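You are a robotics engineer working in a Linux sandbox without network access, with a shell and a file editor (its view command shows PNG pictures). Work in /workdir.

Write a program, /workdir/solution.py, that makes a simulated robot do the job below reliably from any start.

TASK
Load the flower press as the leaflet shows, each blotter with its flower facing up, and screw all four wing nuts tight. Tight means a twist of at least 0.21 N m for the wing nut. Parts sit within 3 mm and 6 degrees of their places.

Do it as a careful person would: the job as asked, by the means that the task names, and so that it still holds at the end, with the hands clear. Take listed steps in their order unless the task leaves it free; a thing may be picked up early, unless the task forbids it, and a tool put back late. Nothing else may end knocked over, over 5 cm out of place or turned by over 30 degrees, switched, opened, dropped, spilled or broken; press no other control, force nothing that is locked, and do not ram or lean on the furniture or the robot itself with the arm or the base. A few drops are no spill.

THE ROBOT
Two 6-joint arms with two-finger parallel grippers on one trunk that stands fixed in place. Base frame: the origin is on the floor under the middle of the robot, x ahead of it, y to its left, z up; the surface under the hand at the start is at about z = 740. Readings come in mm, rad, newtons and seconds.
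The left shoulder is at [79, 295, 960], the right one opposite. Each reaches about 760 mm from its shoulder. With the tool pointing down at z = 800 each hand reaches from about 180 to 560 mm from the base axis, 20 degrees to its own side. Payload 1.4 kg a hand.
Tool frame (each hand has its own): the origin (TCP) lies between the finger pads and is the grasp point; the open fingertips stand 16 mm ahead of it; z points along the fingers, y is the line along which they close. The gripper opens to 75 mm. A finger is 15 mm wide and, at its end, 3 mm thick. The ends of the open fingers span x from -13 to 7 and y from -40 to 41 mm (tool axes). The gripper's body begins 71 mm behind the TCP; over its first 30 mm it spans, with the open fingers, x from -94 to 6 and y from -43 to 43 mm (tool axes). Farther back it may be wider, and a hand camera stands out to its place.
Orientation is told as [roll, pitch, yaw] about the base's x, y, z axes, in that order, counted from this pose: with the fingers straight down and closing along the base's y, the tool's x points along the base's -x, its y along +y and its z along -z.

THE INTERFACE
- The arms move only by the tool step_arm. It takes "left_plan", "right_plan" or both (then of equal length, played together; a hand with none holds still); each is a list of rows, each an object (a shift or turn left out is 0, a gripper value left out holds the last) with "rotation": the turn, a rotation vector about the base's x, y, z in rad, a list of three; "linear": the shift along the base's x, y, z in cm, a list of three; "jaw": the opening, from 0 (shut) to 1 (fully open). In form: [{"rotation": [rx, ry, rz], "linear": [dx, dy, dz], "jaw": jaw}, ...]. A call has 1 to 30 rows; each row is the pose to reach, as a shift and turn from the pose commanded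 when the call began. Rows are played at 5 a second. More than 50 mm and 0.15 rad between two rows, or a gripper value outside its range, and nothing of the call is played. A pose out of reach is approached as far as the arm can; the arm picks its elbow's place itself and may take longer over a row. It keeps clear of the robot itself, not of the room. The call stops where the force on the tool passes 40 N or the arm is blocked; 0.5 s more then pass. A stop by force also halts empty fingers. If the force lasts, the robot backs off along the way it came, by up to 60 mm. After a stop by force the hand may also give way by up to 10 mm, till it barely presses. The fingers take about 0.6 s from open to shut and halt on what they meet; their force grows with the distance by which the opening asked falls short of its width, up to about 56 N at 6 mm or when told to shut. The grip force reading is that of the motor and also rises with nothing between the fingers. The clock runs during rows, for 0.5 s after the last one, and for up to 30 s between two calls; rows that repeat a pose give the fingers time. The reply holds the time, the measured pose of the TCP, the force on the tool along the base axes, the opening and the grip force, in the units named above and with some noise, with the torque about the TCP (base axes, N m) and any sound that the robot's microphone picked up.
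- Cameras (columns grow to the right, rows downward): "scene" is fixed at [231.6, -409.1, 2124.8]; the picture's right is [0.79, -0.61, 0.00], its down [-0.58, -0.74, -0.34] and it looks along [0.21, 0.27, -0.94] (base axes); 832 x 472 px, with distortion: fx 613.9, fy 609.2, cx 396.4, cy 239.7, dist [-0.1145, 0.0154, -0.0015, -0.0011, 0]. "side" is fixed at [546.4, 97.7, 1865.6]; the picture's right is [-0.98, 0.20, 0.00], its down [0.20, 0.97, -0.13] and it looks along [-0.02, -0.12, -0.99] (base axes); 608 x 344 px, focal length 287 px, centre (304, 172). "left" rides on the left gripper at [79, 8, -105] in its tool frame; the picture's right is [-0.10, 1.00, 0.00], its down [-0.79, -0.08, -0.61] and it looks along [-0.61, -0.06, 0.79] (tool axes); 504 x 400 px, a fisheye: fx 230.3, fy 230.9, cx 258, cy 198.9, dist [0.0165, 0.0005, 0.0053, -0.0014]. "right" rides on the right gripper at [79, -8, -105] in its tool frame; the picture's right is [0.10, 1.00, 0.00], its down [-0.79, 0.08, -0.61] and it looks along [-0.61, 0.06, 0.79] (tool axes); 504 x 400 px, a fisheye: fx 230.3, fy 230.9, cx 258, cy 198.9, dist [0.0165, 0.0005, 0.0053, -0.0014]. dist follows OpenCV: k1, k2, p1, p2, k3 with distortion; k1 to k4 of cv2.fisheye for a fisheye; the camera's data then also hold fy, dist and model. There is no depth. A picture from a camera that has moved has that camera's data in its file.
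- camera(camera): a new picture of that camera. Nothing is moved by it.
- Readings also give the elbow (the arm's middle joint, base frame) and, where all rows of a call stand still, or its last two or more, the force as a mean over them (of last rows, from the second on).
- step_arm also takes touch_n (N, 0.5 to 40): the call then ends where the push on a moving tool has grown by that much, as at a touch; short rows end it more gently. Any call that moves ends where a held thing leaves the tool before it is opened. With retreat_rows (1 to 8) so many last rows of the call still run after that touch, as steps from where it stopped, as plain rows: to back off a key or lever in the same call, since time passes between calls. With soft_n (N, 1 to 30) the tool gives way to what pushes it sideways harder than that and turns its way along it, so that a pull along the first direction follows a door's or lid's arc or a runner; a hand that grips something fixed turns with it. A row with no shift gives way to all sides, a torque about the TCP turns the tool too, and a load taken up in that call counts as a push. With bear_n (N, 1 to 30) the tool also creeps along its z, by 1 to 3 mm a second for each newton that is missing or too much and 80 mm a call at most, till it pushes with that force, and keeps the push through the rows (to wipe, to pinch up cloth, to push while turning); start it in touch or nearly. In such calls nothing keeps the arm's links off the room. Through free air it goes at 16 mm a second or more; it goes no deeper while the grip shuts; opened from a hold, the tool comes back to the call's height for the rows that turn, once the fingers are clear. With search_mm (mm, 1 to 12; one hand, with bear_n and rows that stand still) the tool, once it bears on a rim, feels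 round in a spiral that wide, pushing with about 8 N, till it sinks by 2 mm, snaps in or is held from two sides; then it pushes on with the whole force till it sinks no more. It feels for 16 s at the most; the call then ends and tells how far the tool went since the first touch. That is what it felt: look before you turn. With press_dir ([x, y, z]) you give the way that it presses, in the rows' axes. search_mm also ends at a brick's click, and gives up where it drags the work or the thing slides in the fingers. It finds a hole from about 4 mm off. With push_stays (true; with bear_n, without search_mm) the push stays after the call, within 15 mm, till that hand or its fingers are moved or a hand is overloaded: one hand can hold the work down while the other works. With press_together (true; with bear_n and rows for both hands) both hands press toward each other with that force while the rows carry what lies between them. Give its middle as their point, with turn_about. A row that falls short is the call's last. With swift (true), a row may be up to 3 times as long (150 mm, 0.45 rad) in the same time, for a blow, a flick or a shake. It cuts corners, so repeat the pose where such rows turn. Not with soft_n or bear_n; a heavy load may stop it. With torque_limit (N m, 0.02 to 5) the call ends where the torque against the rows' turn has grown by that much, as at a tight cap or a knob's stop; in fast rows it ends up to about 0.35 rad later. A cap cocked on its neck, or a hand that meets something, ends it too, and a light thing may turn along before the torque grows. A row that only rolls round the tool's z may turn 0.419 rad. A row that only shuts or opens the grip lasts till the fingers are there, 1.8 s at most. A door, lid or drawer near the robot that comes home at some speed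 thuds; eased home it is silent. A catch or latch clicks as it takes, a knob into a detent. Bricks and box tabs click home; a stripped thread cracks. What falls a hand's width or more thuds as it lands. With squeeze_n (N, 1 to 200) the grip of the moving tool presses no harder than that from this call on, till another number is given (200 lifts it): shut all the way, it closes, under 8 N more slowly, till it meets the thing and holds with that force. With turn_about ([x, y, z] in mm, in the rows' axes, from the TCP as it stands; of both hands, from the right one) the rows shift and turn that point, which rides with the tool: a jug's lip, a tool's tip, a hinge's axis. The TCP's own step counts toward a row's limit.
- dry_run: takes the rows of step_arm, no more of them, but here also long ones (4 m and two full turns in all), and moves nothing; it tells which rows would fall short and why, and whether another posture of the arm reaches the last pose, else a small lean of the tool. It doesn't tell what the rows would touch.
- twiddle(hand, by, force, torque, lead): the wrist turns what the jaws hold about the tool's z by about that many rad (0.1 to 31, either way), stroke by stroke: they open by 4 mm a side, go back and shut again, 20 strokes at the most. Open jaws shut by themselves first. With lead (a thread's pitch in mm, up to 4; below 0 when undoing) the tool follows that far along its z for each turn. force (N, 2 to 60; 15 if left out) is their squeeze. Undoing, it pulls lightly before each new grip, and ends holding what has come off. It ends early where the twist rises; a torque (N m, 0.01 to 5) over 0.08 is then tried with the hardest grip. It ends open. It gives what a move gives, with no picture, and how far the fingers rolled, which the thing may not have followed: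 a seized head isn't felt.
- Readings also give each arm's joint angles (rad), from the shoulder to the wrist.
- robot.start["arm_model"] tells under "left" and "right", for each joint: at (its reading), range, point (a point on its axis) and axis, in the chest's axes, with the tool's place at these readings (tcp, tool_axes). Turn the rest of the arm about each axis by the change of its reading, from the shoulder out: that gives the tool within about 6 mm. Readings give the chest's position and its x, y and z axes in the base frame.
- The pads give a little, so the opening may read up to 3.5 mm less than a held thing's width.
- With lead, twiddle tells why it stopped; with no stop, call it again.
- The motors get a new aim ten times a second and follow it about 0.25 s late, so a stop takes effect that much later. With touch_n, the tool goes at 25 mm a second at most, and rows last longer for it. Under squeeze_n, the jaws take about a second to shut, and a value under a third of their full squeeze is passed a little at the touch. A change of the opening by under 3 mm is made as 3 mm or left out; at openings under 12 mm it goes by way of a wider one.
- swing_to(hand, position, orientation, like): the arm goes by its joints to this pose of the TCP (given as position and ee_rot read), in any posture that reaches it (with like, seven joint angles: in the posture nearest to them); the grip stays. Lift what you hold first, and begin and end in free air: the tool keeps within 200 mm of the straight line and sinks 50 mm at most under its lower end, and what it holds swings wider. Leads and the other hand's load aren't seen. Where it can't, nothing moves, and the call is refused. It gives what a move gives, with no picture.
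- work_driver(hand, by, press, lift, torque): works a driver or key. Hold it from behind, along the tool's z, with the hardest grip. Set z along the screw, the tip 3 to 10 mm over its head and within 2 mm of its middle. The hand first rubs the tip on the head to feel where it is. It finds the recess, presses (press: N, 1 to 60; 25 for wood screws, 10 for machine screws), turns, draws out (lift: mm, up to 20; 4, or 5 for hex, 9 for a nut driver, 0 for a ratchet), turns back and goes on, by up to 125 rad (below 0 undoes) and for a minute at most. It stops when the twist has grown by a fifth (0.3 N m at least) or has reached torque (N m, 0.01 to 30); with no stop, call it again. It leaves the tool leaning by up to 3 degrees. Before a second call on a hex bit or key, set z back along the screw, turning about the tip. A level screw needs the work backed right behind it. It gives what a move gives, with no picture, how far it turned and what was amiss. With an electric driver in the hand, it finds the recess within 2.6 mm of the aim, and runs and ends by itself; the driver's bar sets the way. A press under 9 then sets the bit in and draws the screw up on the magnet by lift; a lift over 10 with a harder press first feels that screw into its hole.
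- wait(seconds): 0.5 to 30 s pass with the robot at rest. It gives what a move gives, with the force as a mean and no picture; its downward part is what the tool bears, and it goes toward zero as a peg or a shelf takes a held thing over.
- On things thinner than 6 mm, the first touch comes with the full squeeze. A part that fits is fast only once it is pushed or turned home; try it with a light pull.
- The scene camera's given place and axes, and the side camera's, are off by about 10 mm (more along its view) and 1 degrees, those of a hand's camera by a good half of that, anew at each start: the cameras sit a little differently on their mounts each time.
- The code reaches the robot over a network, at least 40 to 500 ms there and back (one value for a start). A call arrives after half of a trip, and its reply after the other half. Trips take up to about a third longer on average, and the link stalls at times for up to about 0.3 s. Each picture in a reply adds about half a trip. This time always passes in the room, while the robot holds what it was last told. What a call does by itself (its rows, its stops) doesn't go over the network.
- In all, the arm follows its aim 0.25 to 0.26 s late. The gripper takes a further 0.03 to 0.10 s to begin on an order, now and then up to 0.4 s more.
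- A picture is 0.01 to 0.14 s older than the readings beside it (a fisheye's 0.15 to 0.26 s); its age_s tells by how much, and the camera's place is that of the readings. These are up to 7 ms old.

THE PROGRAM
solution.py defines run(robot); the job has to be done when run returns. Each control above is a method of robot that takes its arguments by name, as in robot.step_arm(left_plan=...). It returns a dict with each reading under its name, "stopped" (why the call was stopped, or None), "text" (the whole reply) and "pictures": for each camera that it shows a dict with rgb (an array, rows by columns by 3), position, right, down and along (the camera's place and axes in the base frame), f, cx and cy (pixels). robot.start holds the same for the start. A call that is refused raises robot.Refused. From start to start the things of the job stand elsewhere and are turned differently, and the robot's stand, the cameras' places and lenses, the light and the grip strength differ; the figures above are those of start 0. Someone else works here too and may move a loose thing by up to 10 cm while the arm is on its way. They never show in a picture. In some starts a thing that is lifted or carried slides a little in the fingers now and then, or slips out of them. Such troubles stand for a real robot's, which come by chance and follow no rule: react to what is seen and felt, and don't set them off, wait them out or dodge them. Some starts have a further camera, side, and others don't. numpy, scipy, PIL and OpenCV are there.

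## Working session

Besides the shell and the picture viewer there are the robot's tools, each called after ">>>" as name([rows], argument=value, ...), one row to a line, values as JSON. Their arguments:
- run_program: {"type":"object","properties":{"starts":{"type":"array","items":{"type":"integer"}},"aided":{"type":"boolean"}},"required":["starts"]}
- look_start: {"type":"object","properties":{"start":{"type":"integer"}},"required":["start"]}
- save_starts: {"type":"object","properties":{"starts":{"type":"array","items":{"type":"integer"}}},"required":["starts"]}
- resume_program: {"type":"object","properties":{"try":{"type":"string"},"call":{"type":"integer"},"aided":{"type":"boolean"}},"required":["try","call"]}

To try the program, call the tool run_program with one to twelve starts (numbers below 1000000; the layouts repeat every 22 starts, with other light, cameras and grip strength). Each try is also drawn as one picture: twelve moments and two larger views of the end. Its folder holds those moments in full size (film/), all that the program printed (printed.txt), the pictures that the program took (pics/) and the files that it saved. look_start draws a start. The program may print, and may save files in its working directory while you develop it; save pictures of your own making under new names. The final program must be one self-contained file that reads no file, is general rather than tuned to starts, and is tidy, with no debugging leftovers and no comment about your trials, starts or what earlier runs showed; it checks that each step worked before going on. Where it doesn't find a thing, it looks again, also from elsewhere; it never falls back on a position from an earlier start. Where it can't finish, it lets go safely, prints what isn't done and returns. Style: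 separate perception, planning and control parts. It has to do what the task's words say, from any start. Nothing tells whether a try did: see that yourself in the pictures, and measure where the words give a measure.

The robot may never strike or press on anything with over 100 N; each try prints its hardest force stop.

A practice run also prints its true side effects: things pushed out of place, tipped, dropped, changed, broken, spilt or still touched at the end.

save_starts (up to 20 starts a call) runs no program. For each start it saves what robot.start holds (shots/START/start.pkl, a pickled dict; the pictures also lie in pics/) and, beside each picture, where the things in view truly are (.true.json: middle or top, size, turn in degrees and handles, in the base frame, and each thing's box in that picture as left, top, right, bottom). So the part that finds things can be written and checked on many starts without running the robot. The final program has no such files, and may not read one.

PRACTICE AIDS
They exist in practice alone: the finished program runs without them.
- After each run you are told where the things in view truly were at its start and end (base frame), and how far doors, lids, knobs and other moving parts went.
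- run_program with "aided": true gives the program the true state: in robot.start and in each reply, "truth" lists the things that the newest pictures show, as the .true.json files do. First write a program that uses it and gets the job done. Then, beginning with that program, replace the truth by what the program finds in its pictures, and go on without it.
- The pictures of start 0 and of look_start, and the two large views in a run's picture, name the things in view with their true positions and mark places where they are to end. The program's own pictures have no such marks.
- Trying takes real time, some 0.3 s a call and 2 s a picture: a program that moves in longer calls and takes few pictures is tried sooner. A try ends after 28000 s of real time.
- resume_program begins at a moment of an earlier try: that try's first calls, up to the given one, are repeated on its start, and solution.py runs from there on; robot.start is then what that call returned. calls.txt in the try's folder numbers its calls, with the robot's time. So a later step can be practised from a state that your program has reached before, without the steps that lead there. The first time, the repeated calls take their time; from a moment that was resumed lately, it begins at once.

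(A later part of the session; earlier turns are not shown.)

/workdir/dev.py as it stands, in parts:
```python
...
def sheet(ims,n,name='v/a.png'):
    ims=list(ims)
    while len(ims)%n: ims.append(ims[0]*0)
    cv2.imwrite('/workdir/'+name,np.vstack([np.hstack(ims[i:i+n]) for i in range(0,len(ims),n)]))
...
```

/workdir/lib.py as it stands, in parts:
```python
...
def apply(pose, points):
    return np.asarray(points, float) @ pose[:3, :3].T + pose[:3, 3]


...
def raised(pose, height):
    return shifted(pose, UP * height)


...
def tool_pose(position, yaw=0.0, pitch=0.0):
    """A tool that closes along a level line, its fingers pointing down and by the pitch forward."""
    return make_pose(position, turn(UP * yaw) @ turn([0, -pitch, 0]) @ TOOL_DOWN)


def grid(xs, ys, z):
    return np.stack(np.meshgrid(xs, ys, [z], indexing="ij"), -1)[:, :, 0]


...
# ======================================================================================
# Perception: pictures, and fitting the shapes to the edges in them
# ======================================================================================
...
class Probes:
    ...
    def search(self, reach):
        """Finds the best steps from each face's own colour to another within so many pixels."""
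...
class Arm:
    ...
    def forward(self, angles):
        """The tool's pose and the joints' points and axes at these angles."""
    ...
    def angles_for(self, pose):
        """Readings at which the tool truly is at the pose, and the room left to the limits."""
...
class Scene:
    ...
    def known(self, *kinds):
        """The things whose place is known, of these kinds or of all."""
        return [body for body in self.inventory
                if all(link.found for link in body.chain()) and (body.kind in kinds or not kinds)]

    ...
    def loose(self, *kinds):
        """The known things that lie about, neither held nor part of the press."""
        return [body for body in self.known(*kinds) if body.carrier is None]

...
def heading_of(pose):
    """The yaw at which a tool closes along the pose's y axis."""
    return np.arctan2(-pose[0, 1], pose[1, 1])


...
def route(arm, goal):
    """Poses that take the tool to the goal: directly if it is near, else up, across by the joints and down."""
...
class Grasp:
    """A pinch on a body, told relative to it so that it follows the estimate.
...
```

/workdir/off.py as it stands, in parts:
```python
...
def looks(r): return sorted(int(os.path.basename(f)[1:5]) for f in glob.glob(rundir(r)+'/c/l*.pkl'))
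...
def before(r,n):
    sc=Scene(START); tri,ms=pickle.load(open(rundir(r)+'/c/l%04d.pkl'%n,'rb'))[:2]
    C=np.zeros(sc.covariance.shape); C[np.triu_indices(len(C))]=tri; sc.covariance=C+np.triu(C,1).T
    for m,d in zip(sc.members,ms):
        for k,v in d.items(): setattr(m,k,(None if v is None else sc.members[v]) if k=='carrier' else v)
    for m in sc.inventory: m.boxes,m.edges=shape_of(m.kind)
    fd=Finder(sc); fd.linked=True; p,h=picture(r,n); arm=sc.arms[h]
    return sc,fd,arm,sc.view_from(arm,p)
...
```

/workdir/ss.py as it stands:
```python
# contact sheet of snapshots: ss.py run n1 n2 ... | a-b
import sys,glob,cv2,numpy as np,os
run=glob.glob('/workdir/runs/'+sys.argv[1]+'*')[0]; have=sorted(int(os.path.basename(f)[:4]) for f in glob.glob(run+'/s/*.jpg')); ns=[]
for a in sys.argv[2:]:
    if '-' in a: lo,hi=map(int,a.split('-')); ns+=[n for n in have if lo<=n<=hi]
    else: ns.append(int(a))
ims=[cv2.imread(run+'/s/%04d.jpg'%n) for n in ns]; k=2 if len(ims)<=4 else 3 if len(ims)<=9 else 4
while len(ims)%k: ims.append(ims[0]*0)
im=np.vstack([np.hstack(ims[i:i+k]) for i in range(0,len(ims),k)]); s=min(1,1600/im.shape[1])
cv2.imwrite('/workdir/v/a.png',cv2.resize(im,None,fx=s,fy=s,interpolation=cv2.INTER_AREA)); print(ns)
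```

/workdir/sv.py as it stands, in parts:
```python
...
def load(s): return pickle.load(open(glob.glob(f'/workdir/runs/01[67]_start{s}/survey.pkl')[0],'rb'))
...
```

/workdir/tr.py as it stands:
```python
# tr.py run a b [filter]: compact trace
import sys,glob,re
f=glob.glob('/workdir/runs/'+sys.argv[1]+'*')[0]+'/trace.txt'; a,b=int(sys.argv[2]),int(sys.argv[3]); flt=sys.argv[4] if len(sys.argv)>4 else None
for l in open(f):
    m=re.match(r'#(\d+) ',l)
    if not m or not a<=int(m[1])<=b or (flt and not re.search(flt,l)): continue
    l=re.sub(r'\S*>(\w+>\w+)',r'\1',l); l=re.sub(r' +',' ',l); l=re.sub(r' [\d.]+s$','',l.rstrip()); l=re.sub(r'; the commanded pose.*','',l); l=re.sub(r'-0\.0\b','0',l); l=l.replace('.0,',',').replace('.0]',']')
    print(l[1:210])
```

View /workdir/v/a.png

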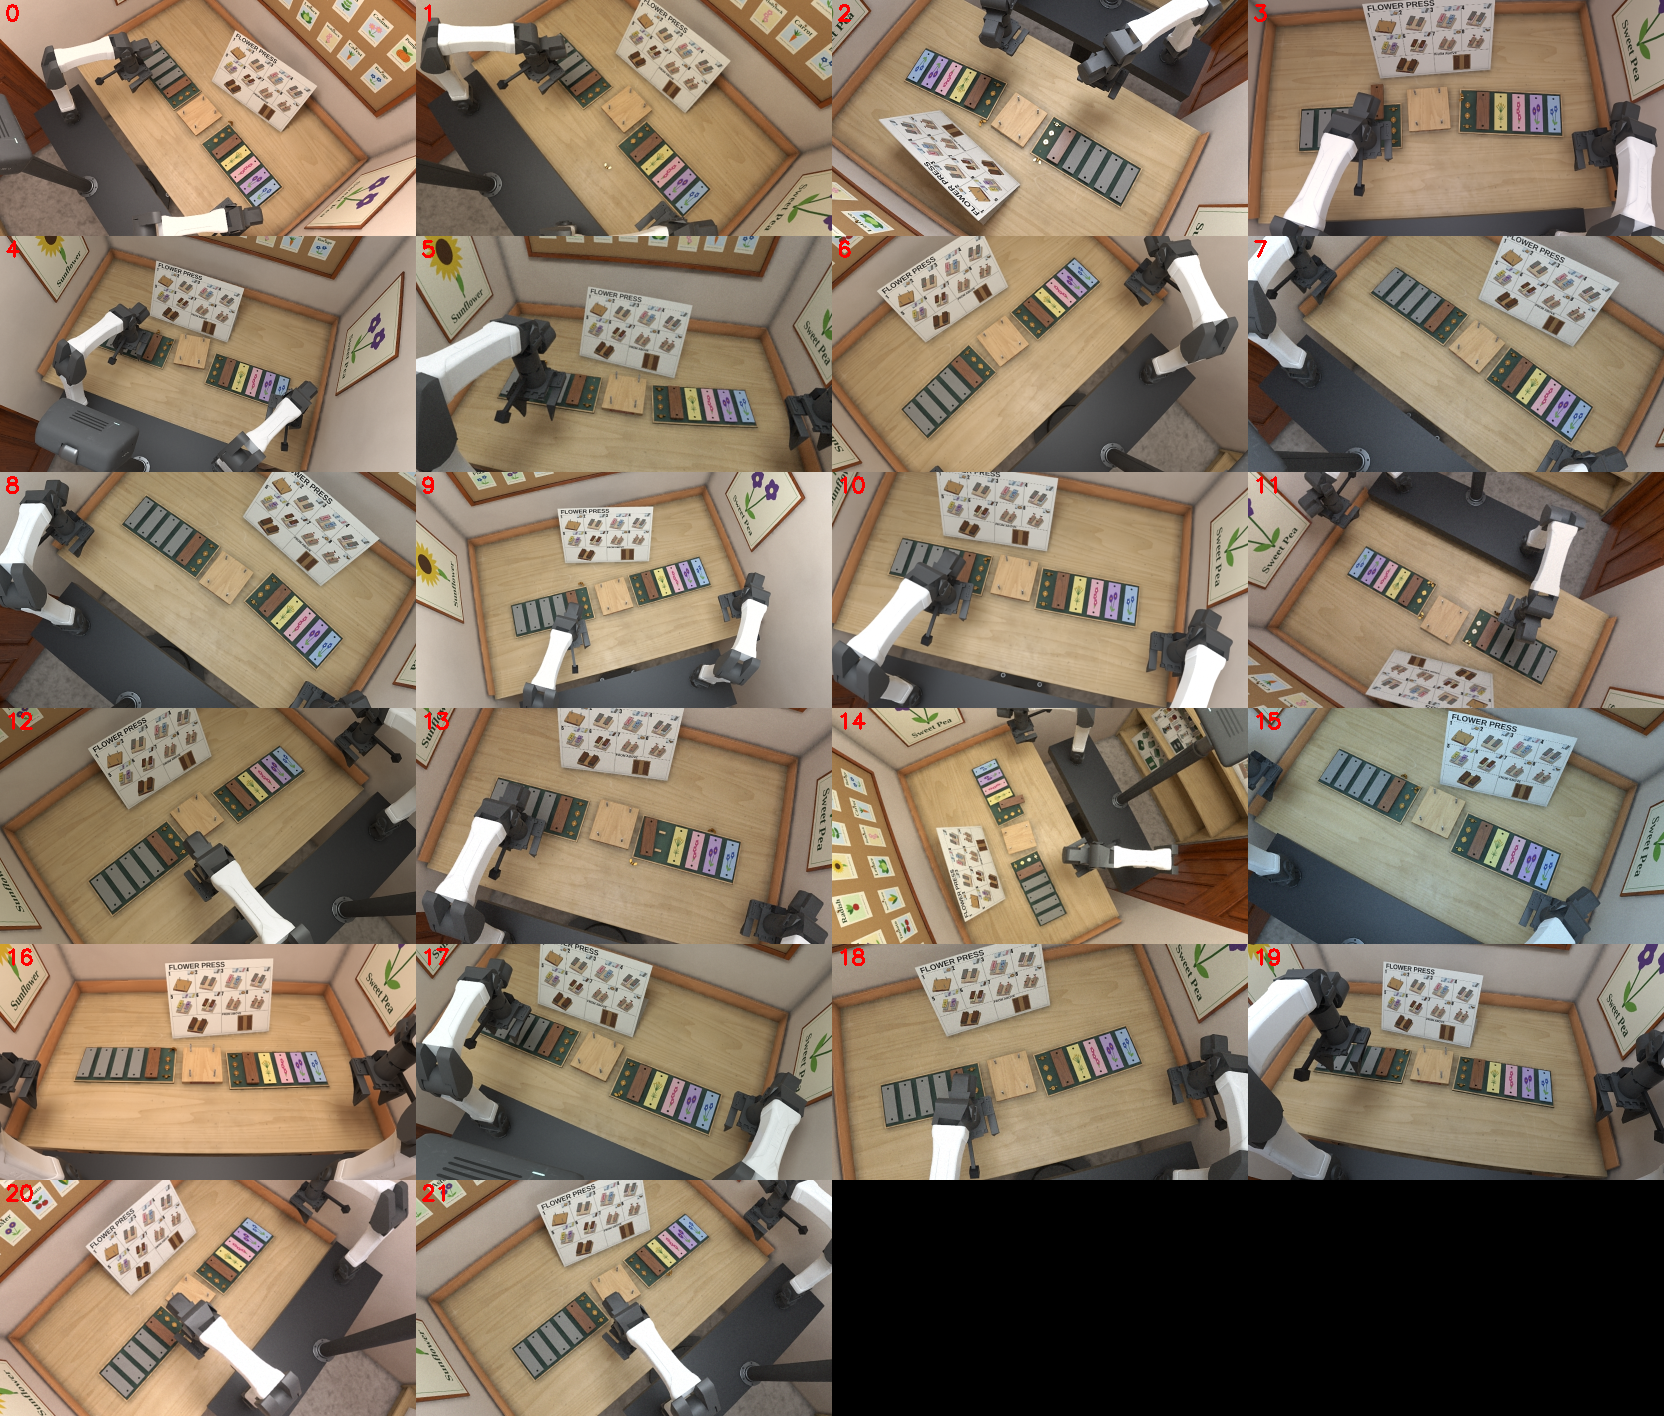

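```bash
cd /workdir && cat dev.py | head -60; python - <<'E'
import json,glob
for s in range(22):
    f=glob.glob('/workdir/shots/%d/pics/*scene*.true.json'%s)[0]; T=json.load(open(f)); 
    if s==0: print(str(T)[:600])
E
```

```text
import lib
from lib import *
import common as C, pickle
np.set_printoptions(precision=2,suppress=True,linewidth=200)
def draw(view,bodies,s=2.0):
    im=cv2.resize(np.clip(view.rgb,0,255).astype(np.uint8)[...,::-1],None,fx=s,fy=s,interpolation=cv2.INTER_CUBIC)
    p=lay_probes(view,bodies)
    if p is not None:
        ws=p.search(5).match(np.zeros(len(p.points)),1.5)[1]
        for u,w in zip(p.pixels,ws/p.weight):
            cv2.circle(im,tuple((((u+.5)*s-.5)*8).round().astype(int).tolist()),7,(0,255,0) if w>0.4 else (0,200,255) if w>0.12 else (0,0,255),-1,cv2.LINE_AA,3)
    return im
def sheet(ims,n,name='v/a.png'):
    ims=list(ims)
    while len(ims)%n: ims.append(ims[0]*0)
    cv2.imwrite('/workdir/'+name,np.vstack([np.hstack(ims[i:i+n]) for i in range(0,len(ims),n)]))
def kind_of(t):
    n=t['name']
    for k in ('felt','board','yellow','pink','purple','blue','washer','nut','base'):
        if k in n: return k
def centre_of(b): return apply(b.pose,[0,0,34]) if b.kind=='base' else b.position
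def versus(b,truth):
    T=[t for t in truth if kind_of(t)==b.kind]
    if not T: return None
    t=min(T,key=lambda t:np.linalg.norm(t['centre']-centre_of(b))); return t,centre_of(b)-t['centre']
{'time_s': 0.0, 'things': [{'name': 'press base', 'centre': [537.0, 3.0, 774.0], 'size': [150.0, 160.0, 68.0], 'yaw': -89.0, 'tilt': 0, 'foot_top_z': [740.0, 808.0], 'box': [353, 187, 444, 273]}, {'name': 'felt pad', 'centre': [538.0, 443.0, 756.0], 'size': [46.0, 140.0, 6.0], 'yaw': -90.0, 'tilt': 0, 'foot_top_z': [753.0, 759.0], 'box': [270, 82, 321, 112]}, {'name': 'pink flower blotter', 'centre': [538.0, -331.0, 755.0], 'size': [46.0, 140.0, 4.0], 'yaw': -90.0, 'tilt': 0, 'foot_top_z': [753.0, 757.0], 'box': [460, 311, 521, 366]}, {'name': 'felt pad', 'centre': [538.0, 377.0, 756.0], 'size
```

```bash
cd /workdir && cat > w1.py <<'E'
from dev import *
import json,glob
ims=[]
for s in (0,2,3,9,11,13,16,18,19,20):
    S=pickle.load(open('shots/%d/start.pkl'%s,'rb')); p=S['pictures']['scene']
    T=json.load(open(glob.glob('shots/%d/pics/*scene*.true.json'%s)[0]))['things']
    pk=[t for t in T if 'pink' in t['name']][0]['centre']; b=[t for t in T if 'base' in t['name']][0]['centre']
    xs=np.arange(150,950,2.0); ys=np.arange(850,-850,-2.0)+pk[1]+323
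    P=grid(xs[::-1],ys,740).reshape(-1,3)
    R=np.array([p['right'],p['down'],p['along']]); c=(P-p['position'])@R.T
    K=np.array([[p['f'],0,p['cx']],[0,p.get('fy',p['f']),p['cy']],[0,0,1]])
    uv=cv2.projectPoints(c,np.zeros(3),np.zeros(3),K,np.array(p.get('dist',[0]*5),float))[0].reshape(len(xs),len(ys),2).astype(np.float32)
    im=cv2.remap(p['rgb'][...,::-1].copy(),uv[...,0],uv[...,1],cv2.INTER_LINEAR)
    for y in (-700,-650,-600,0,600,650,700): cv2.line(im,(int((850-y)/2),0),(int((850-y)/2),400),(0,255,0) if y%100==0 else (255,0,0),1)
    cv2.putText(im,'%d pink %s base %s'%(s,pk[:2],b[:2]),(5,20),0,0.6,(0,0,255),2); ims.append(im)
sheet(ims,2)
E
python w1.py
```

```text
(no output)
```

View /workdir/v/a.png

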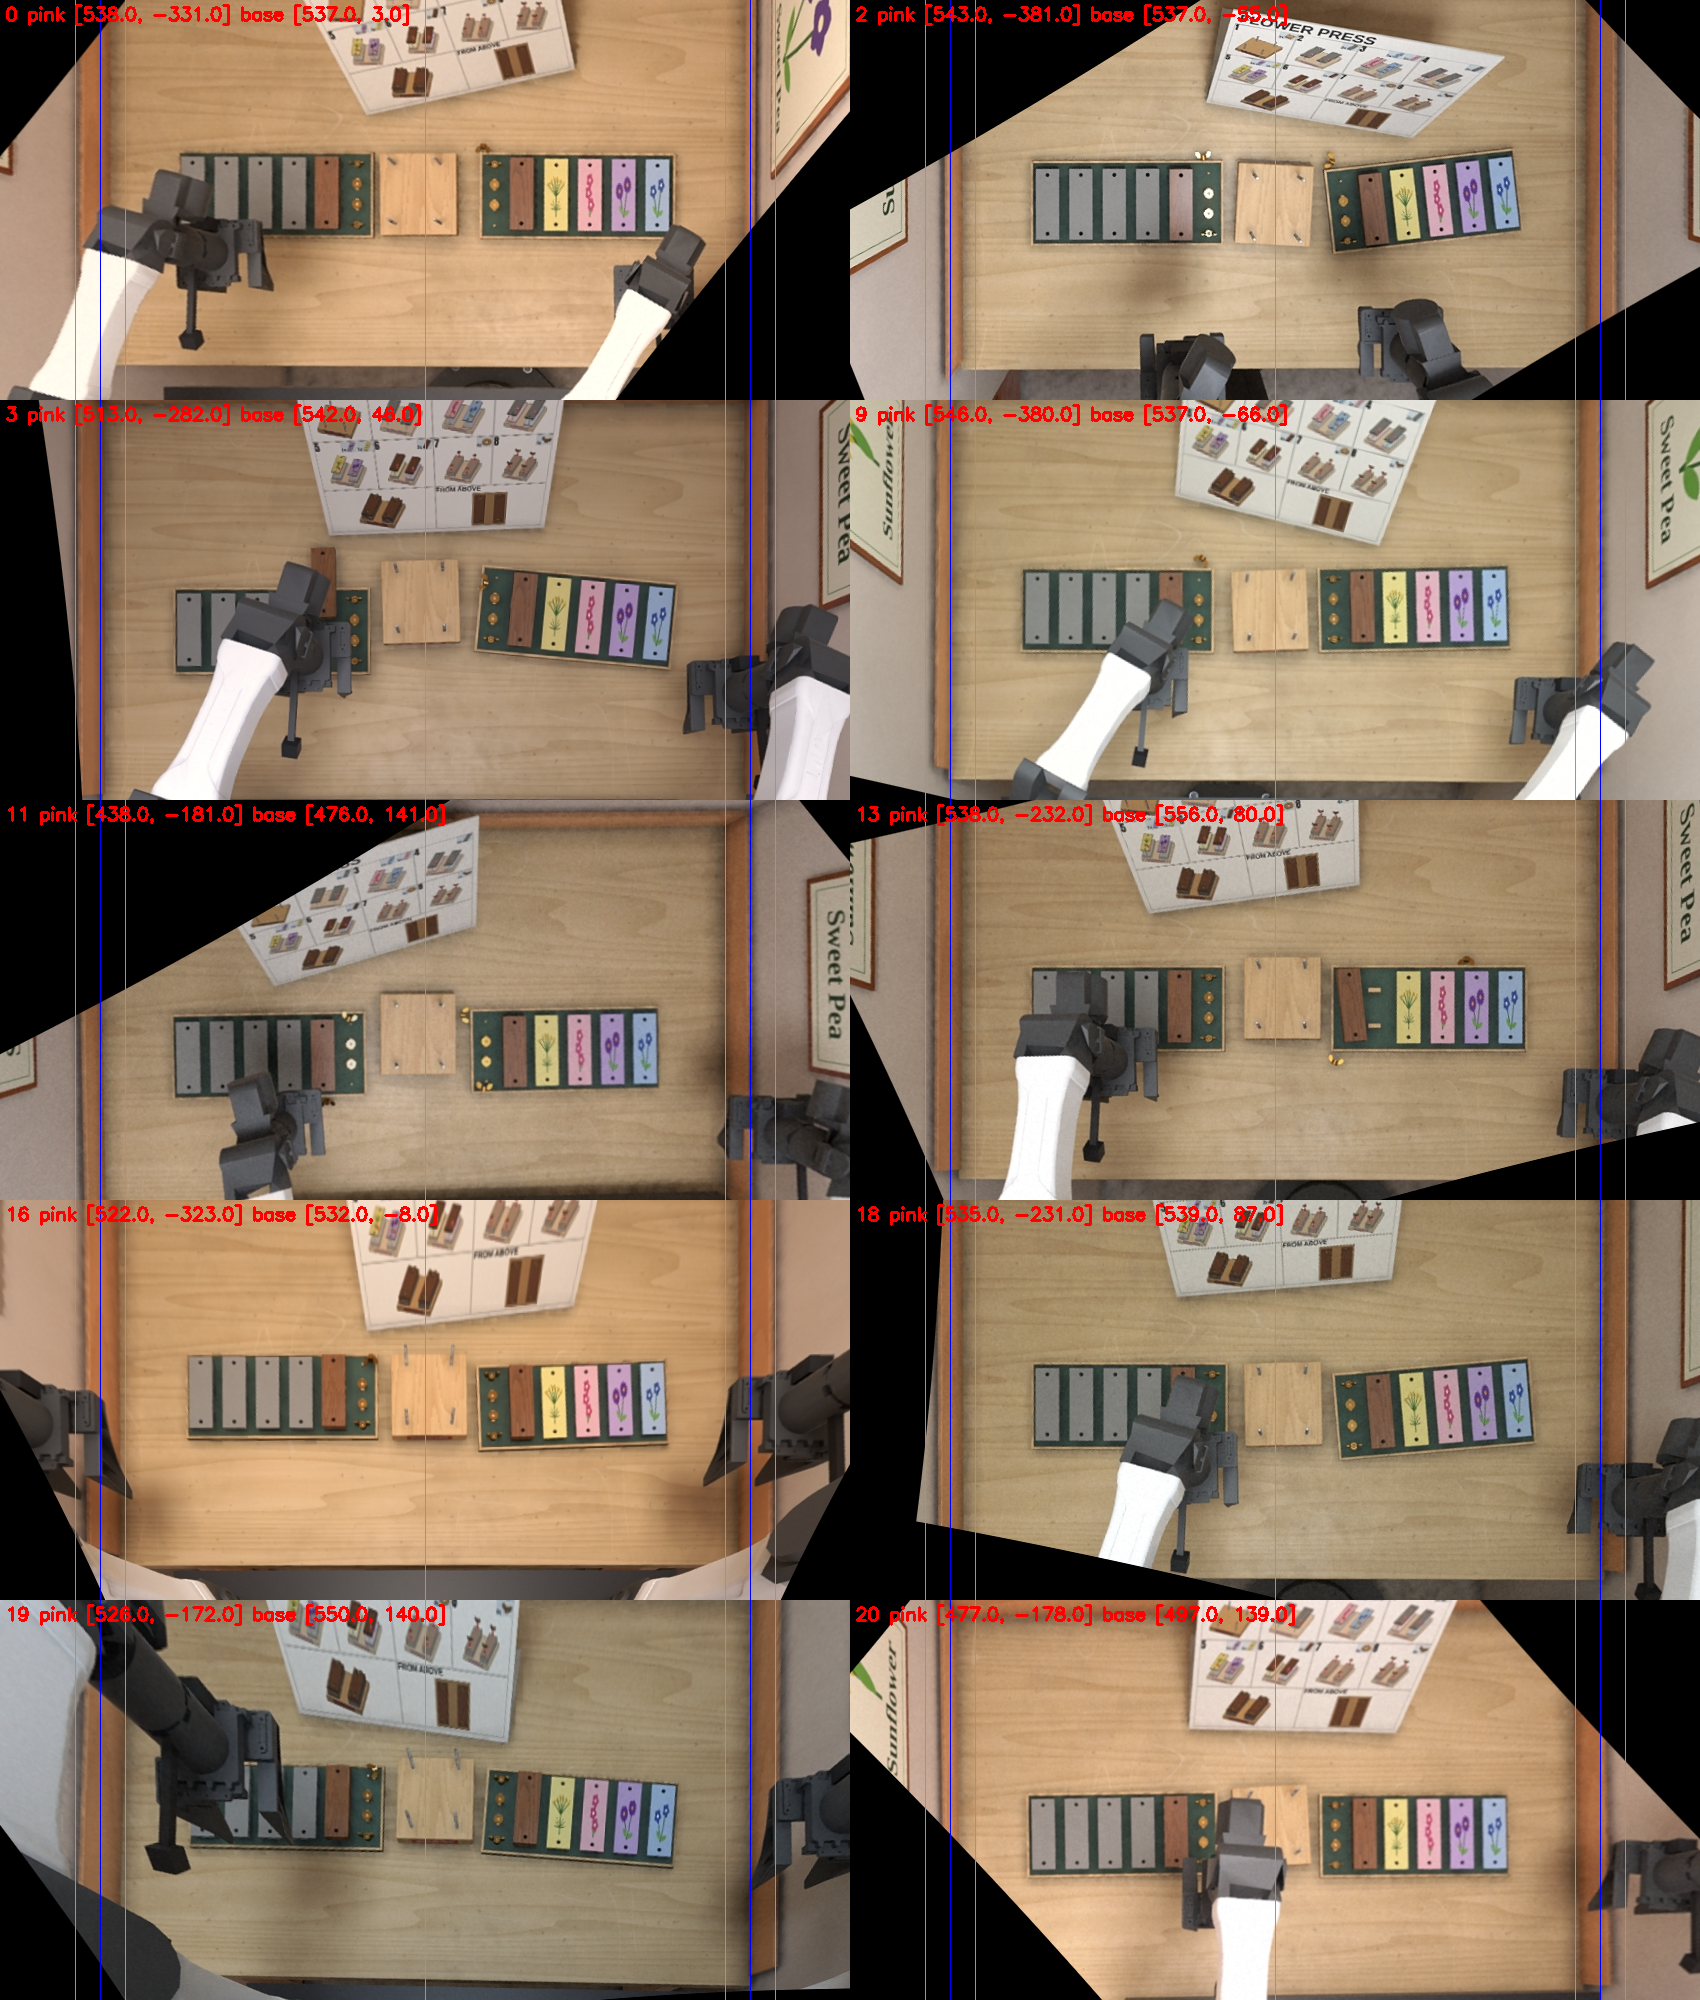

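```bash
cd /workdir; python - <<'E'
import glob,re
for f in sorted(glob.glob('/workdir/runs/0[23][38]_*/trace.txt')):
    if '023' in f: continue
    L=[l for l in open(f) if re.search('PUT nut|INSPECT nut|PICK nut|SETBACK',l)]
    for i,l in enumerate(L):
        if 'PUT nut' in l:
            lean=int(re.search(r'lean(\d+)',l)[1])
            if lean<80:
                pk=[k for k in L[:i] if 'PICK' in k][-1]; nx=[k for k in L[i:] if 'INSPECT' in k or 'SETBACK' in k]
                print(f.split('/')[-2][:11],re.search(r'lean\d+ . pitch\S+',pk)[0],'->',re.search(r'lean.*',l)[0],'=>',re.search(r'lean\d+|SETB.{30}',nx[0])[0] if nx else '')
E
```

```text
028_start45 lean92 R pitch-0.54 -> lean26 roll-0 pitch0.67 yaw-0.00 low739.9 tips746.4 => lean1
028_start46 lean91 R pitch-0.54 -> lean25 roll3 pitch0.65 yaw0.00 low738.2 tips741.5 => lean1
028_start47 lean91 R pitch-0.54 -> lean22 roll4 pitch0.67 yaw0.00 low739.6 tips742.2 => lean3
028_start48 lean91 L pitch-0.42 -> lean30 roll7 pitch0.66 yaw-0.00 low739.1 tips741.1 => lean1
028_start48 lean2 L pitch0.00 -> lean6 roll-0 pitch0.67 yaw-0.00 low800.0 tips804.4 => SETBACK the nut isn't where it was
028_start49 lean88 L pitch0.66 -> lean25 roll15 pitch-0.54 yaw0.00 low741.6 tips744.0 => lean2
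028_start54 lean91 L pitch0.66 -> lean18 roll3 pitch-0.55 yaw0.00 low739.5 tips741.2 => SETBACK the fingers didn't get hol
028_start55 lean93 R pitch0.66 -> lean19 roll-2 pitch-0.55 yaw-0.00 low748.0 tips750.1 => lean2
028_start57 lean91 R pitch-0.54 -> lean29 roll22 pitch0.67 yaw-0.00 low739.2 tips741.4 => lean2
028_start57 lean91 R pitch-0.54 -> lean24 roll3 pitch0.67 yaw0.01 low739.4 tips742.7 => lean1
033_start67 lean93 R pitch-0.18 -> lean28 roll-1 pitch0.91 yaw0.00 low740.6 tips745.3 => lean1
033_start68 lean92 L pitch-0.72 -> lean3 roll-3 pitch0.94 yaw0.00 low746.0 tips748.5 => lean123
033_start68 lean91 R pitch0.72 -> lean7 roll-1 pitch-0.73 yaw-0.01 low745.1 tips745.9 => lean1
033_start69 lean90 R pitch-0.63 -> lean3 roll-0 pitch0.93 yaw-0.00 low745.4 tips744.0 => lean90
033_start69 lean90 R pitch0.63 -> lean10 roll-1 pitch-0.73 yaw-0.00 low744.2 tips746.9 => lean2
033_start70 lean91 L pitch-0.72 -> lean2 roll-1 pitch0.93 yaw-0.53 low745.0 tips746.2 => lean0
033_start70 lean91 L pitch-0.72 -> lean1 roll1 pitch0.93 yaw-0.28 low745.8 tips746.2 => lean2
033_start71 lean90 L pitch0.72 -> lean5 roll-2 pitch-0.73 yaw-0.00 low746.4 tips746.9 => lean2
033_start75 lean90 L pitch0.63 -> lean20 roll18 pitch-0.73 yaw-0.00 low744.6 tips746.7 => lean1
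033_start76 lean92 L pitch-0.72 -> lean3 roll-0 pitch0.94 yaw0.01 low748.7 tips746.6 => lean90
033_start76 lean90 L pitch0.72 -> lean5 roll-3 pitch-0.73 yaw0.00 low745.7 tips748.2 => SETBACK the left hand doesn't arri
033_start77 lean91 R pitch0.72 -> lean8 roll0 pitch-0.72 yaw-1.05 low742.7 tips745.2 => lean1
033_start77 lean92 L pitch-0.72 -> lean2 roll1 pitch0.94 yaw-0.78 low748.9 tips749.3 => lean1
033_start77 lean90 L pitch0.63 -> lean18 roll-7 pitch-0.66 yaw-0.00 low741.7 tips745.4 => lean1
033_start77 lean91 L pitch-0.72 -> lean2 roll-1 pitch0.91 yaw-1.03 low748.8 tips745.4 => lean91
033_start77 lean91 L pitch0.27 -> lean36 roll-17 pitch-0.66 yaw-0.00 low737.4 tips741.8 => lean1
033_start79 lean90 R pitch-0.63 -> lean7 roll2 pitch0.91 yaw-0.00 low739.3 tips740.1 => lean2
033_start81 lean91 L pitch-0.72 -> lean1 roll1 pitch0.93 yaw0.27 low744.4 tips746.1 => lean1
033_start81 lean90 L pitch0.54 -> lean24 roll20 pitch-0.73 yaw-0.00 low750.5 tips752.6 => lean1
```

```bash
cd /workdir && for s in 68 76 77; do n=$(grep -E "PUT nut.*lean[0-9] roll.*pitch0.9" runs/033_start$s/trace.txt | head -1 | sed -E 's/#([0-9]+).*/\1/'); echo "== $s $n"; python tr.py 033_start$s $((n-9)) $((n+2)) | cut -c1-170; done
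```

```text
== 68 240
231 mv l 3 [356,227.9,808.2] w7.8 F [-0,0,2] T-0.01 travel>move
232 look l _set_aside>put_down | bas0.53 nut0.19 | held [-2.1,-1.9,20.5] inn1.5/0.1 A51nnnnn
233 mv l 8 [352.9,232.4,770.7] w7.8 F [0,-2,1] T0.04 put_down>descend
233 desc l from 37 miss [-0.4,3.7,0.2,0.6,-1.1,-0.6] used [-1.7,3.9,-3.3] lag [-1.1,-0.2,-3.6]
234 mv l 9 [363.9,230.5,767.4] w7.8 F [-3,1,7] T0.02 put_down>descend
234 desc l from 15 miss [11.1,2.7,11.7,0.1,-4.1,1.5] used [-1.1,-0.2,-3.6] lag [-11.8,-2,-15.5]
234 SETBACK the nut doesn't come down on the table _set_aside>put_down
235 mv l 12 [352.6,229.8,849.3] w7.8 F [1,-1,-2] T0.02 rise>shift
236 mv l 5 [352.6,229.3,863.3] w7.8 F [0,-0,-2] T-0.03 rise>shift
237 mv l 11 [369.1,197.2,808.1] w7.8 F [0,0,2] T0.01 travel>move
238 look l _set_down>put_down | bas0.63 nut0.09 | held [-2.1,-2,20.6] inn0.8/0.1 A57nnnnn
239 mv l 8 [361.2,198.3,769.7] w7.8 F [0,2,1] T-0.01 put_down>descend
239 desc l from 37 miss [-6.8,0.8,-1.3,0.3,2,-0.5] used [-7.5,-1.3,-3.6] lag [-0.8,-1.9,-2.2]
240 mv l 9 [372.5,196.2,764.5] w7.8 F [-4,2,7] T-0.03 put_down>descend
240 desc l from 14 miss [4.8,-1.3,8.4,-0.6,-2,0.2] used [-0.8,-1.9,-2.2] lag [-5.6,-0.6,-10.7]
240 PUT nut [385.1,193.5,754.3] lean3 roll-3 pitch0.94 yaw0.00 low746.0 tips748.5
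241 mv l 2 [373.5,196.6,765.6] w21.7 F [-1,-1,0] T0.01 put_down>set_opening
242 mv l 8 [367.5,197.1,804.9] w21.7 F [1,1,-1] T0.01 put_down>shift
== 76 108
99 mv l 4 [354.4,295.9,762.4] w43.9 F [-1,-4,7] T-0.39 settle>descend
99 desc l from 9 miss [0.6,-1.2,9.1,0.1,0,-0.5] used [-0.8,2.9,-1.4] lag [-1.6,4,-10.5]
100 mv l 4 [354.1,296.3,761.6] w44.1 F [-0,-3,6] T-0.09 settle>descend
100 desc l from 9 miss [0.3,-1.1,8.3,-0.4,0,-0.3] used [-1.3,3.5,-1.4] lag [-1.8,4.3,-9.7]
101 mv l 2 [355.4,299.6,763.4] w8.2 F [-1,-1,5] T-0.15 pick>set_opening
102 mv l 11 [352.3,301.6,783.2] w8.0 F [1,-0,-2] T-0.03 _set_aside>pick
103 look l _set_aside>pick | | held [-6.3,-0.1,18.7] inn1.0/0.2 A91
104 mv l 30 [379,270.2,791.2] w8.0 F [-0,0,3] T-0.02 travel>move
105 mv l 3 [378.8,270.4,790.3] w8.0 F [-1,-1,1] T-0.01 travel>move
106 look l _set_aside>put_down | bas0.45 | held [-6.4,-0.1,18.7] inn0.9/0.1 A62
107 mv l 8 [376.7,275.8,754.4] w8.0 F [-1,-1,0] T-0.04 put_down>descend
107 desc l from 33 miss [-2.2,3.8,-2,-0.5,-0.3,1.1] used [-1.6,4,-1.4] lag [0.7,0.3,0.6]
108 mv l 8 [383.5,273.5,750.2] w8.2 F [-6,1,7] T0.01 put_down>descend
108 desc l from 13 miss [4.5,1.8,9.2,-0.2,-2.4,0.8] used [0.7,0.3,0.6] lag [-4.3,-1.1,-8.3]
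108 PUT nut [399.8,272,757] lean3 roll-0 pitch0.94 yaw0.01 low748.7 tips746.6
109 mv l 2 [384.1,273.2,746.3] w22.1 F [-0,1,1] T0.05 put_down>set_opening
110 mv l 8 [378.2,272.8,790.2] w22.1 F [1,-0,-2] T-0.03 put_down>shift
== 77 158
149 mv l 4 [288.7,335.8,763.8] w43.0 F [1,-2,7] T0.18 settle>descend
149 desc l from 9 miss [0.3,-0.1,8.4,0,0.1,-0.1] used [-3.8,0.3,-0.5] lag [-4.1,0.2,-8.9]
150 mv l 4 [288.7,335.8,763.8] w43.0 F [2,-2,8] T0.14 settle>descend
150 desc l from 8 miss [0.3,-0.1,8.4,0,0.1,-0.1] used [-4,0.2,-0.5] lag [-4.3,0.3,-8.9]
151 mv l 2 [286.7,336.3,764] w8.0 F [1,-1,9] T0.08 pick>set_opening
152 mv l 11 [285.9,336.4,785.9] w8.0 F [0,-1,-1] T-0.01 _set_aside>pick
153 look l _set_aside>pick | nut0.11 | held [-3.4,0.1,18.9] inn0.6/0.0 A92nnnnn
154 mv l 30 [292.4,-108.9,808.8] w8.0 F [0,0,1] T-0.05 travel>move
155 mv l 2 [292.3,-108.9,808.8] w8.0 F [1,0,0] T0.03 travel>move
156 look l _set_aside>put_down | nut0.13 was0.05 nut0.47 | held [-3.4,0.1,18.9] inn1.9/0.4 A61BnnnnnwN
157 mv l 8 [286.9,-109.7,773.9] w8.0 F [2,0,1] T-0.02 put_down>descend
157 desc l from 35 miss [-3.5,0.6,0.6,-1.1,0,0.8] used [-4.2,0.3,-0.5] lag [-0.6,-0.3,-1]
158 mv l 9 [291.5,-117.1,769.7] w8.0 F [-2,3,5] T0.00 put_down>descend
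158 desc l from 16 miss [1.1,-6.8,11.3,-2,-1.2,0.4] used [-0.6,-0.3,-1] lag [-1.9,6.2,-12.4]
158 PUT nut [306.4,-127,757.1] lean2 roll1 pitch0.94 yaw-0.78 low748.9 tips749.3
159 mv l 2 [289.9,-113.9,760.1] w22.0 F [-1,1,0] T-0.04 put_down>set_opening
160 mv l 8 [289.9,-109.9,805] w22.0 F [-0,-1,-1] T0.05 put_down>shift
```

```bash
cd /workdir && cat > w2.py <<'E'
from off import *
r='033_start79'
for n in (422,572):
    sc,fd,arm,view=before(r,n)
    b=min(sc.loose('nut'),key=lambda b:np.linalg.norm(b.position-[334,-405,745]))
    print([t.position for t in sc.known('tray')],b.position)
    for h in np.arange(24)*np.pi/12:
        g=Grasp(arm,b,h,-0.72)
        if abs(heading_of(g.pose)+2.37)<0.1: break
    for p in route(arm,raised(g.pose,66))[::2]:
        a,room=arm.angles_for(p); t,P,_=arm.forward(a)
        print(t[:3,3].round(),a,'room %.2f'%room,'pts',P[2:].round().astype(int).tolist(),'hull y',apply(t,arm.HULL)[:,1].min().round())
E
OMP_NUM_THREADS=1 python w2.py; grep -B3 -A1 "leant" runs/033_start66/trace.txt | grep -E "PICK|leant" | cut -c1-200 | head
```

```text
[array([536.04, 391.5 , 740.  ]), array([ 538.76, -204.71,  740.  ])] [ 352.67 -225.73  748.14]
[ 333. -410.  864.] [-0.35  0.38  1.85  0.96  1.59 -0.14] room 0.55 pts [[171, -341, 1205], [387, -421, 1102], [421, -433, 1026], [382, -420, 992]] hull y -479.0
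[ 337. -386.  863.] [-0.33  0.33  1.92  0.89  1.54  0.09] room 0.50 pts [[159, -334, 1210], [375, -408, 1103], [413, -421, 1029], [376, -408, 994]] hull y -472.0
[ 343. -362.  861.] [-0.31  0.27  2.    0.82  1.5   0.33] room 0.50 pts [[147, -328, 1214], [363, -396, 1102], [404, -410, 1030], [369, -396, 993]] hull y -461.0
[ 349. -340.  860.] [-0.29  0.22  2.08  0.74  1.45  0.56] room 0.49 pts [[135, -322, 1217], [349, -385, 1099], [394, -398, 1030], [361, -384, 991]] hull y -448.0
[ 355. -319.  859.] [-0.26  0.17  2.16  0.66  1.41  0.8 ] room 0.52 pts [[124, -317, 1220], [335, -374, 1094], [383, -387, 1027], [352, -373, 987]] hull y -431.0
[ 359. -300.  858.] [-0.24  0.13  2.25  0.56  1.36  1.03] room 0.58 pts [[112, -313, 1222], [319, -363, 1087], [371, -376, 1022], [342, -362, 981]] hull y -412.0
[ 363. -282.  857.] [-0.22  0.09  2.34  0.47  1.32  1.27] room 0.58 pts [[102, -309, 1223], [303, -354, 1078], [358, -366, 1016], [331, -351, 973]] hull y -389.0
[ 365. -267.  857.] [-0.19  0.05  2.43  0.36  1.27  1.5 ] room 0.54 pts [[92, -306, 1224], [286, -345, 1067], [345, -356, 1009], [320, -341, 965]] hull y -377.0
[ 365. -254.  856.] [-0.17  0.01  2.53  0.25  1.22  1.73] room 0.30 pts [[83, -304, 1224], [268, -336, 1056], [330, -347, 1000], [307, -331, 956]] hull y -371.0
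[ 363. -243.  856.] [-0.15 -0.02  2.62  0.14  1.18  1.97] room 0.07 pts [[75, -302, 1224], [250, -329, 1044], [315, -338, 992], [293, -321, 946]] hull y -362.0
[ 358. -235.  855.] [-0.13 -0.05  2.72  0.02  1.13  2.2 ] room -0.17 pts [[67, -301, 1224], [231, -322, 1033], [298, -330, 983], [279, -313, 937]] hull y -350.0
[ 351. -227.  855.] [-0.1  -0.07  2.81 -0.1   1.09  2.44] room -0.40 pts [[61, -300, 1223], [212, -316, 1022], [281, -323, 976], [264, -305, 929]] hull y -336.0
[array([536.09, 391.37, 740.  ]), array([ 538.62, -204.82,  740.  ])] [ 352.58 -225.92  748.1 ]
[ 330. -401.  864.] [-0.33  0.36  1.88  0.95  1.59 -0.12] room 0.53 pts [[168, -337, 1207], [385, -411, 1102], [419, -423, 1026], [380, -410, 993]] hull y -469.0
[ 335. -378.  863.] [-0.31  0.31  1.94  0.88  1.54  0.11] room 0.48 pts [[156, -331, 1211], [373, -400, 1103], [411, -412, 1029], [374, -399, 994]] hull y -463.0
[ 340. -355.  862.] [-0.29  0.26  2.02  0.81  1.5   0.34] room 0.50 pts [[144, -325, 1215], [360, -389, 1102], [402, -402, 1030], [367, -388, 993]] hull y -454.0
[ 346. -334.  861.] [-0.27  0.21  2.09  0.74  1.45  0.57] room 0.49 pts [[132, -320, 1218], [347, -379, 1099], [392, -391, 1030], [359, -378, 991]] hull y -442.0
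[ 352. -314.  859.] [-0.25  0.16  2.17  0.66  1.41  0.81] room 0.51 pts [[121, -315, 1220], [332, -369, 1094], [381, -381, 1027], [350, -367, 987]] hull y -426.0
[ 357. -295.  858.] [-0.23  0.12  2.26  0.56  1.36  1.04] room 0.56 pts [[110, -312, 1222], [317, -360, 1087], [369, -372, 1023], [340, -357, 981]] hull y -407.0
[ 360. -279.  858.] [-0.21  0.08  2.35  0.47  1.32  1.27] room 0.57 pts [[99, -308, 1223], [301, -351, 1078], [357, -363, 1016], [329, -348, 973]] hull y -386.0
[ 363. -265.  857.] [-0.19  0.04  2.44  0.36  1.27  1.5 ] room 0.53 pts [[90, -306, 1224], [285, -343, 1068], [343, -354, 1009], [318, -338, 965]] hull y -374.0
[ 363. -252.  856.] [-0.17  0.01  2.53  0.25  1.22  1.73] room 0.30 pts [[81, -304, 1224], [268, -335, 1057], [329, -345, 1001], [306, -329, 956]] hull y -369.0
[ 362. -242.  856.] [-0.15 -0.02  2.62  0.14  1.18  1.97] room 0.07 pts [[74, -302, 1224], [250, -328, 1045], [314, -338, 992], [293, -321, 947]] hull y -361.0
[ 358. -234.  856.] [-0.13 -0.05  2.72  0.03  1.13  2.2 ] room -0.16 pts [[67, -301, 1224], [231, -322, 1033], [298, -330, 984], [279, -313, 938]] hull y -350.0
[ 351. -228.  856.] [-0.11 -0.07  2.81 -0.09  1.09  2.43] room -0.39 pts [[61, -300, 1223], [212, -316, 1022], [282, -324, 976], [264, -305, 930]] hull y -337.0
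#127    mv r 8 [354.2,-225.9,761.4] w43.6 F [-1,-2,5] T0.01 _persist>_set_aside>pick>settle>descend !! None ['the right forearm leant on something, up to 6 N']
#128    mv r 5 [354.3,-225.9,761.3] w43.3 F [4,2,5] T-0.32 _persist>_set_aside>pick>settle>descend !! None ['the right forearm leant on something, up to 6 N']
#130    mv r 4 [354.5,-227.6,761.2] w43.3 F [3,2,7] T-0.27 _persist>_set_aside>pick>settle>descend !! None ['the right forearm leant on something, up to 5 N']
#132    mv r 4 [354.3,-227.1,761.3] w43.5 F [-0,-1,7] T-0.03 _persist>_set_aside>pick>settle>descend !! None ['the right forearm leant on something, up to 9 N']
#133    mv r 4 [354.3,-227.1,761.3] w43.5 F [-1,-1,7] T-0.04 _persist>_set_aside>pick>settle>descend !! None ['the right forearm leant on something, up to 6 N']
#134    mv r 4 [354.3,-227.2,761.3] w43.5 F [0,-0,6] T0.01 _persist>_set_aside>pick>settle>descend !! None ['the right forearm leant on something, up to 6 N']
#135    mv r 4 [354.3,-227.2,761.3] w43.5 F [0,-0,6] T0.03 _persist>_set_aside>pick>settle>descend !! None ['the right forearm leant on something, up to 6 N']
#136    mv r 6 [354.9,-227.1,761.7] w43.5 F [-0,1,0] T-0.04 _persist>free_hands>_withdraw !! None ['the right forearm leant on something, up to 6 N']
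```

```bash
cd /workdir && python tr.py 033_start66 115 128 'PICK|mv' | cut -c1-140; cat > w2.py <<'E'
from off import *
for r,n,goal in (('033_start79',424+4,tool_pose([334,-405,825],-2.37,-0.72)),):
    n=[k for k in looks(r) if k>=424][0]
    sc,fd,arm,view=before(r,422)
    for p in route(arm,goal)[::2]+[goal]:
        a,room=arm.angles_for(p); t,P,_=arm.forward(a)
        print(t[:3,3].round(),a,'room %.2f'%room,'pts',P[2:].round().astype(int).tolist(),'hull y',apply(t,arm.HULL)[:,1].min().round(),'cam',apply(t,[79,0,-105]).round())
E
OMP_NUM_THREADS=1 python w2.py; python ss.py 033_start79 426 428 430; grep -n "^42[3-6] " runs/033_start79/calls.txt; python tr.py 033_start79 422 432 look
```

```text
115 mv r 8 [343.8,-241.4,806.7] w21.4 F [-0,0,-1] T0.00 put_down>shift
116 mv r 22 [350.1,-237.7,828] w74.5 F [0,0,0] T-0.06 travel>move
118 mv r 19 [350.6,-236.9,830.1] w74.5 F [1,0,-0] T0.03 travel>move
120 mv r 12 [348.9,-238.2,830.6] w74.5 F [0,0,0] T-0.02 travel>move
121 PICK nut [351,-242,747] lean91 R pitch-0.72 along0 lift3.0 firm1.00 slack13 width31.0 ahead-1 head1.59 gr
122 mv r 22 [349,-230.6,817.3] w43.5 F [-2,-0,0] T-0.01 travel>move
124 mv r 6 [347.3,-230.9,786.7] w43.5 F [-1,-1,2] T0.00 pick>descend
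126 mv r 8 [347.9,-229.3,771] w43.5 F [-0,-1,1] T0.01 settle>descend
127 mv r 8 [354.2,-225.9,761.4] w43.6 F [-1,-2,5] T0.01 settle>descend !! None ['the right forearm leant on something, up to 6 N']
128 mv r 5 [354.3,-225.9,761.3] w43.3 F [4,2,5] T-0.32 settle>descend !! None ['the right forearm leant on something, up to 6 N']
[ 333. -410.  864.] [-0.35  0.38  1.85  0.96  1.59 -0.14] room 0.55 pts [[171, -341, 1205], [387, -421, 1102], [421, -433, 1026], [382, -420, 992]] hull y -479.0 cam [ 261. -394.  973.]
[ 325. -399.  863.] [-0.42  0.35  1.91  0.94  1.49  0.09] room 0.50 pts [[161, -345, 1208], [368, -439, 1100], [401, -453, 1024], [365, -434, 991]] hull y -494.0 cam [ 258. -371.  972.]
[ 322. -390.  865.] [-0.49  0.32  1.96  0.92  1.38  0.33] room 0.48 pts [[150, -348, 1211], [349, -455, 1097], [380, -471, 1021], [347, -446, 989]] hull y -501.0 cam [ 264. -352.  977.]
[ 323. -383.  870.] [-0.56  0.28  2.02  0.9   1.28  0.56] room 0.43 pts [[140, -350, 1213], [328, -468, 1095], [358, -487, 1018], [328, -457, 987]] hull y -500.0 cam [ 278. -342.  986.]
[ 326. -380.  878.] [-0.63  0.25  2.07  0.88  1.18  0.8 ] room 0.42 pts [[129, -350, 1216], [307, -480, 1092], [335, -500, 1016], [310, -465, 985]] hull y -491.0 cam [ 295. -341. 1000.]
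[ 330. -381.  888.] [-0.7   0.22  2.13  0.86  1.08  1.03] room 0.37 pts [[119, -350, 1218], [285, -489, 1089], [312, -511, 1013], [291, -472, 984]] hull y -498.0 cam [ 312. -352. 1014.]
[ 334. -387.  898.] [-0.77  0.19  2.18  0.84  0.98  1.27] room 0.27 pts [[110, -348, 1219], [264, -496, 1086], [288, -520, 1009], [272, -477, 982]] hull y -506.0 cam [ 326. -373. 1028.]
[ 336. -396.  909.] [-0.84  0.15  2.24  0.82  0.88  1.5 ] room 0.21 pts [[100, -345, 1221], [242, -501, 1082], [265, -526, 1006], [254, -481, 981]] hull y -507.0 cam [ 333. -403. 1040.]
[ 335. -396.  819.] [-0.84  0.42  2.36  0.43  0.88  1.5 ] room 0.20 pts [[146, -395, 1201], [241, -501, 993], [264, -527, 916], [253, -481, 892]] hull y -508.0 cam [ 332. -403.  950.]
423:423 1010.1 s step_arm
424:424 1011.6 s step_arm
425:425 1018.6 s step_arm
426:426 1021.2 s step_arm
422 look r inspect>look_at | inn0.6/0.0 A76
425 mv r 30 [317.4,-397.4,863.9] w74.9 F [-0,-1,-1] T0.01 travel>move !! None ['stops so far: 4, the hardest at 40 N']
426 mv r 9 [331.5,-407.6,832.8] w74.9 F [-0,-0,1] T-0.01 travel>move !! None ['stops so far: 4, the hardest at 40 N']
427 look r inspect>look_at | pin0.47 pur0.44 inn0.2/0.1 A64
428 mv r 19 [332,-403.7,829.1] w74.9 F [-0,0,1] T0.03 travel>move !! None ['stops so far: 4, the hardest at 40 N']
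429 look r inspect>look_at | inn0.9/0.1 A90
430 mv r 12 [330.1,-403.4,832.6] w74.9 F [0,-1,-0] T0.03 travel>move !! None ['stops so far: 4, the hardest at 40 N']
431 look r inspect>look_at | inn0.3/0.1 A75[ WARN:0@0.009] global loadsave.cpp:275 findDecoder imread_('/workdir/runs/033_start79/s/0426.jpg'): can't open/read file: check file path/integrity
[ WARN:0@0.009] global loadsave.cpp:275 findDecoder imread_('/workdir/runs/033_start79/s/0428.jpg'): can't open/read file: check file path/integrity
[ WARN:0@0.009] global loadsave.cpp:275 findDecoder imread_('/workdir/runs/033_start79/s/0430.jpg'): can't open/read file: check file path/integrity
Traceback (most recent call last):
  File "/workdir/ss.py", line 8, in <module>
    while len(ims)%k: ims.append(ims[0]*0)
                                 ~~~~~~^~
TypeError: unsupported operand type(s) for *: 'NoneType' and 'int'
```

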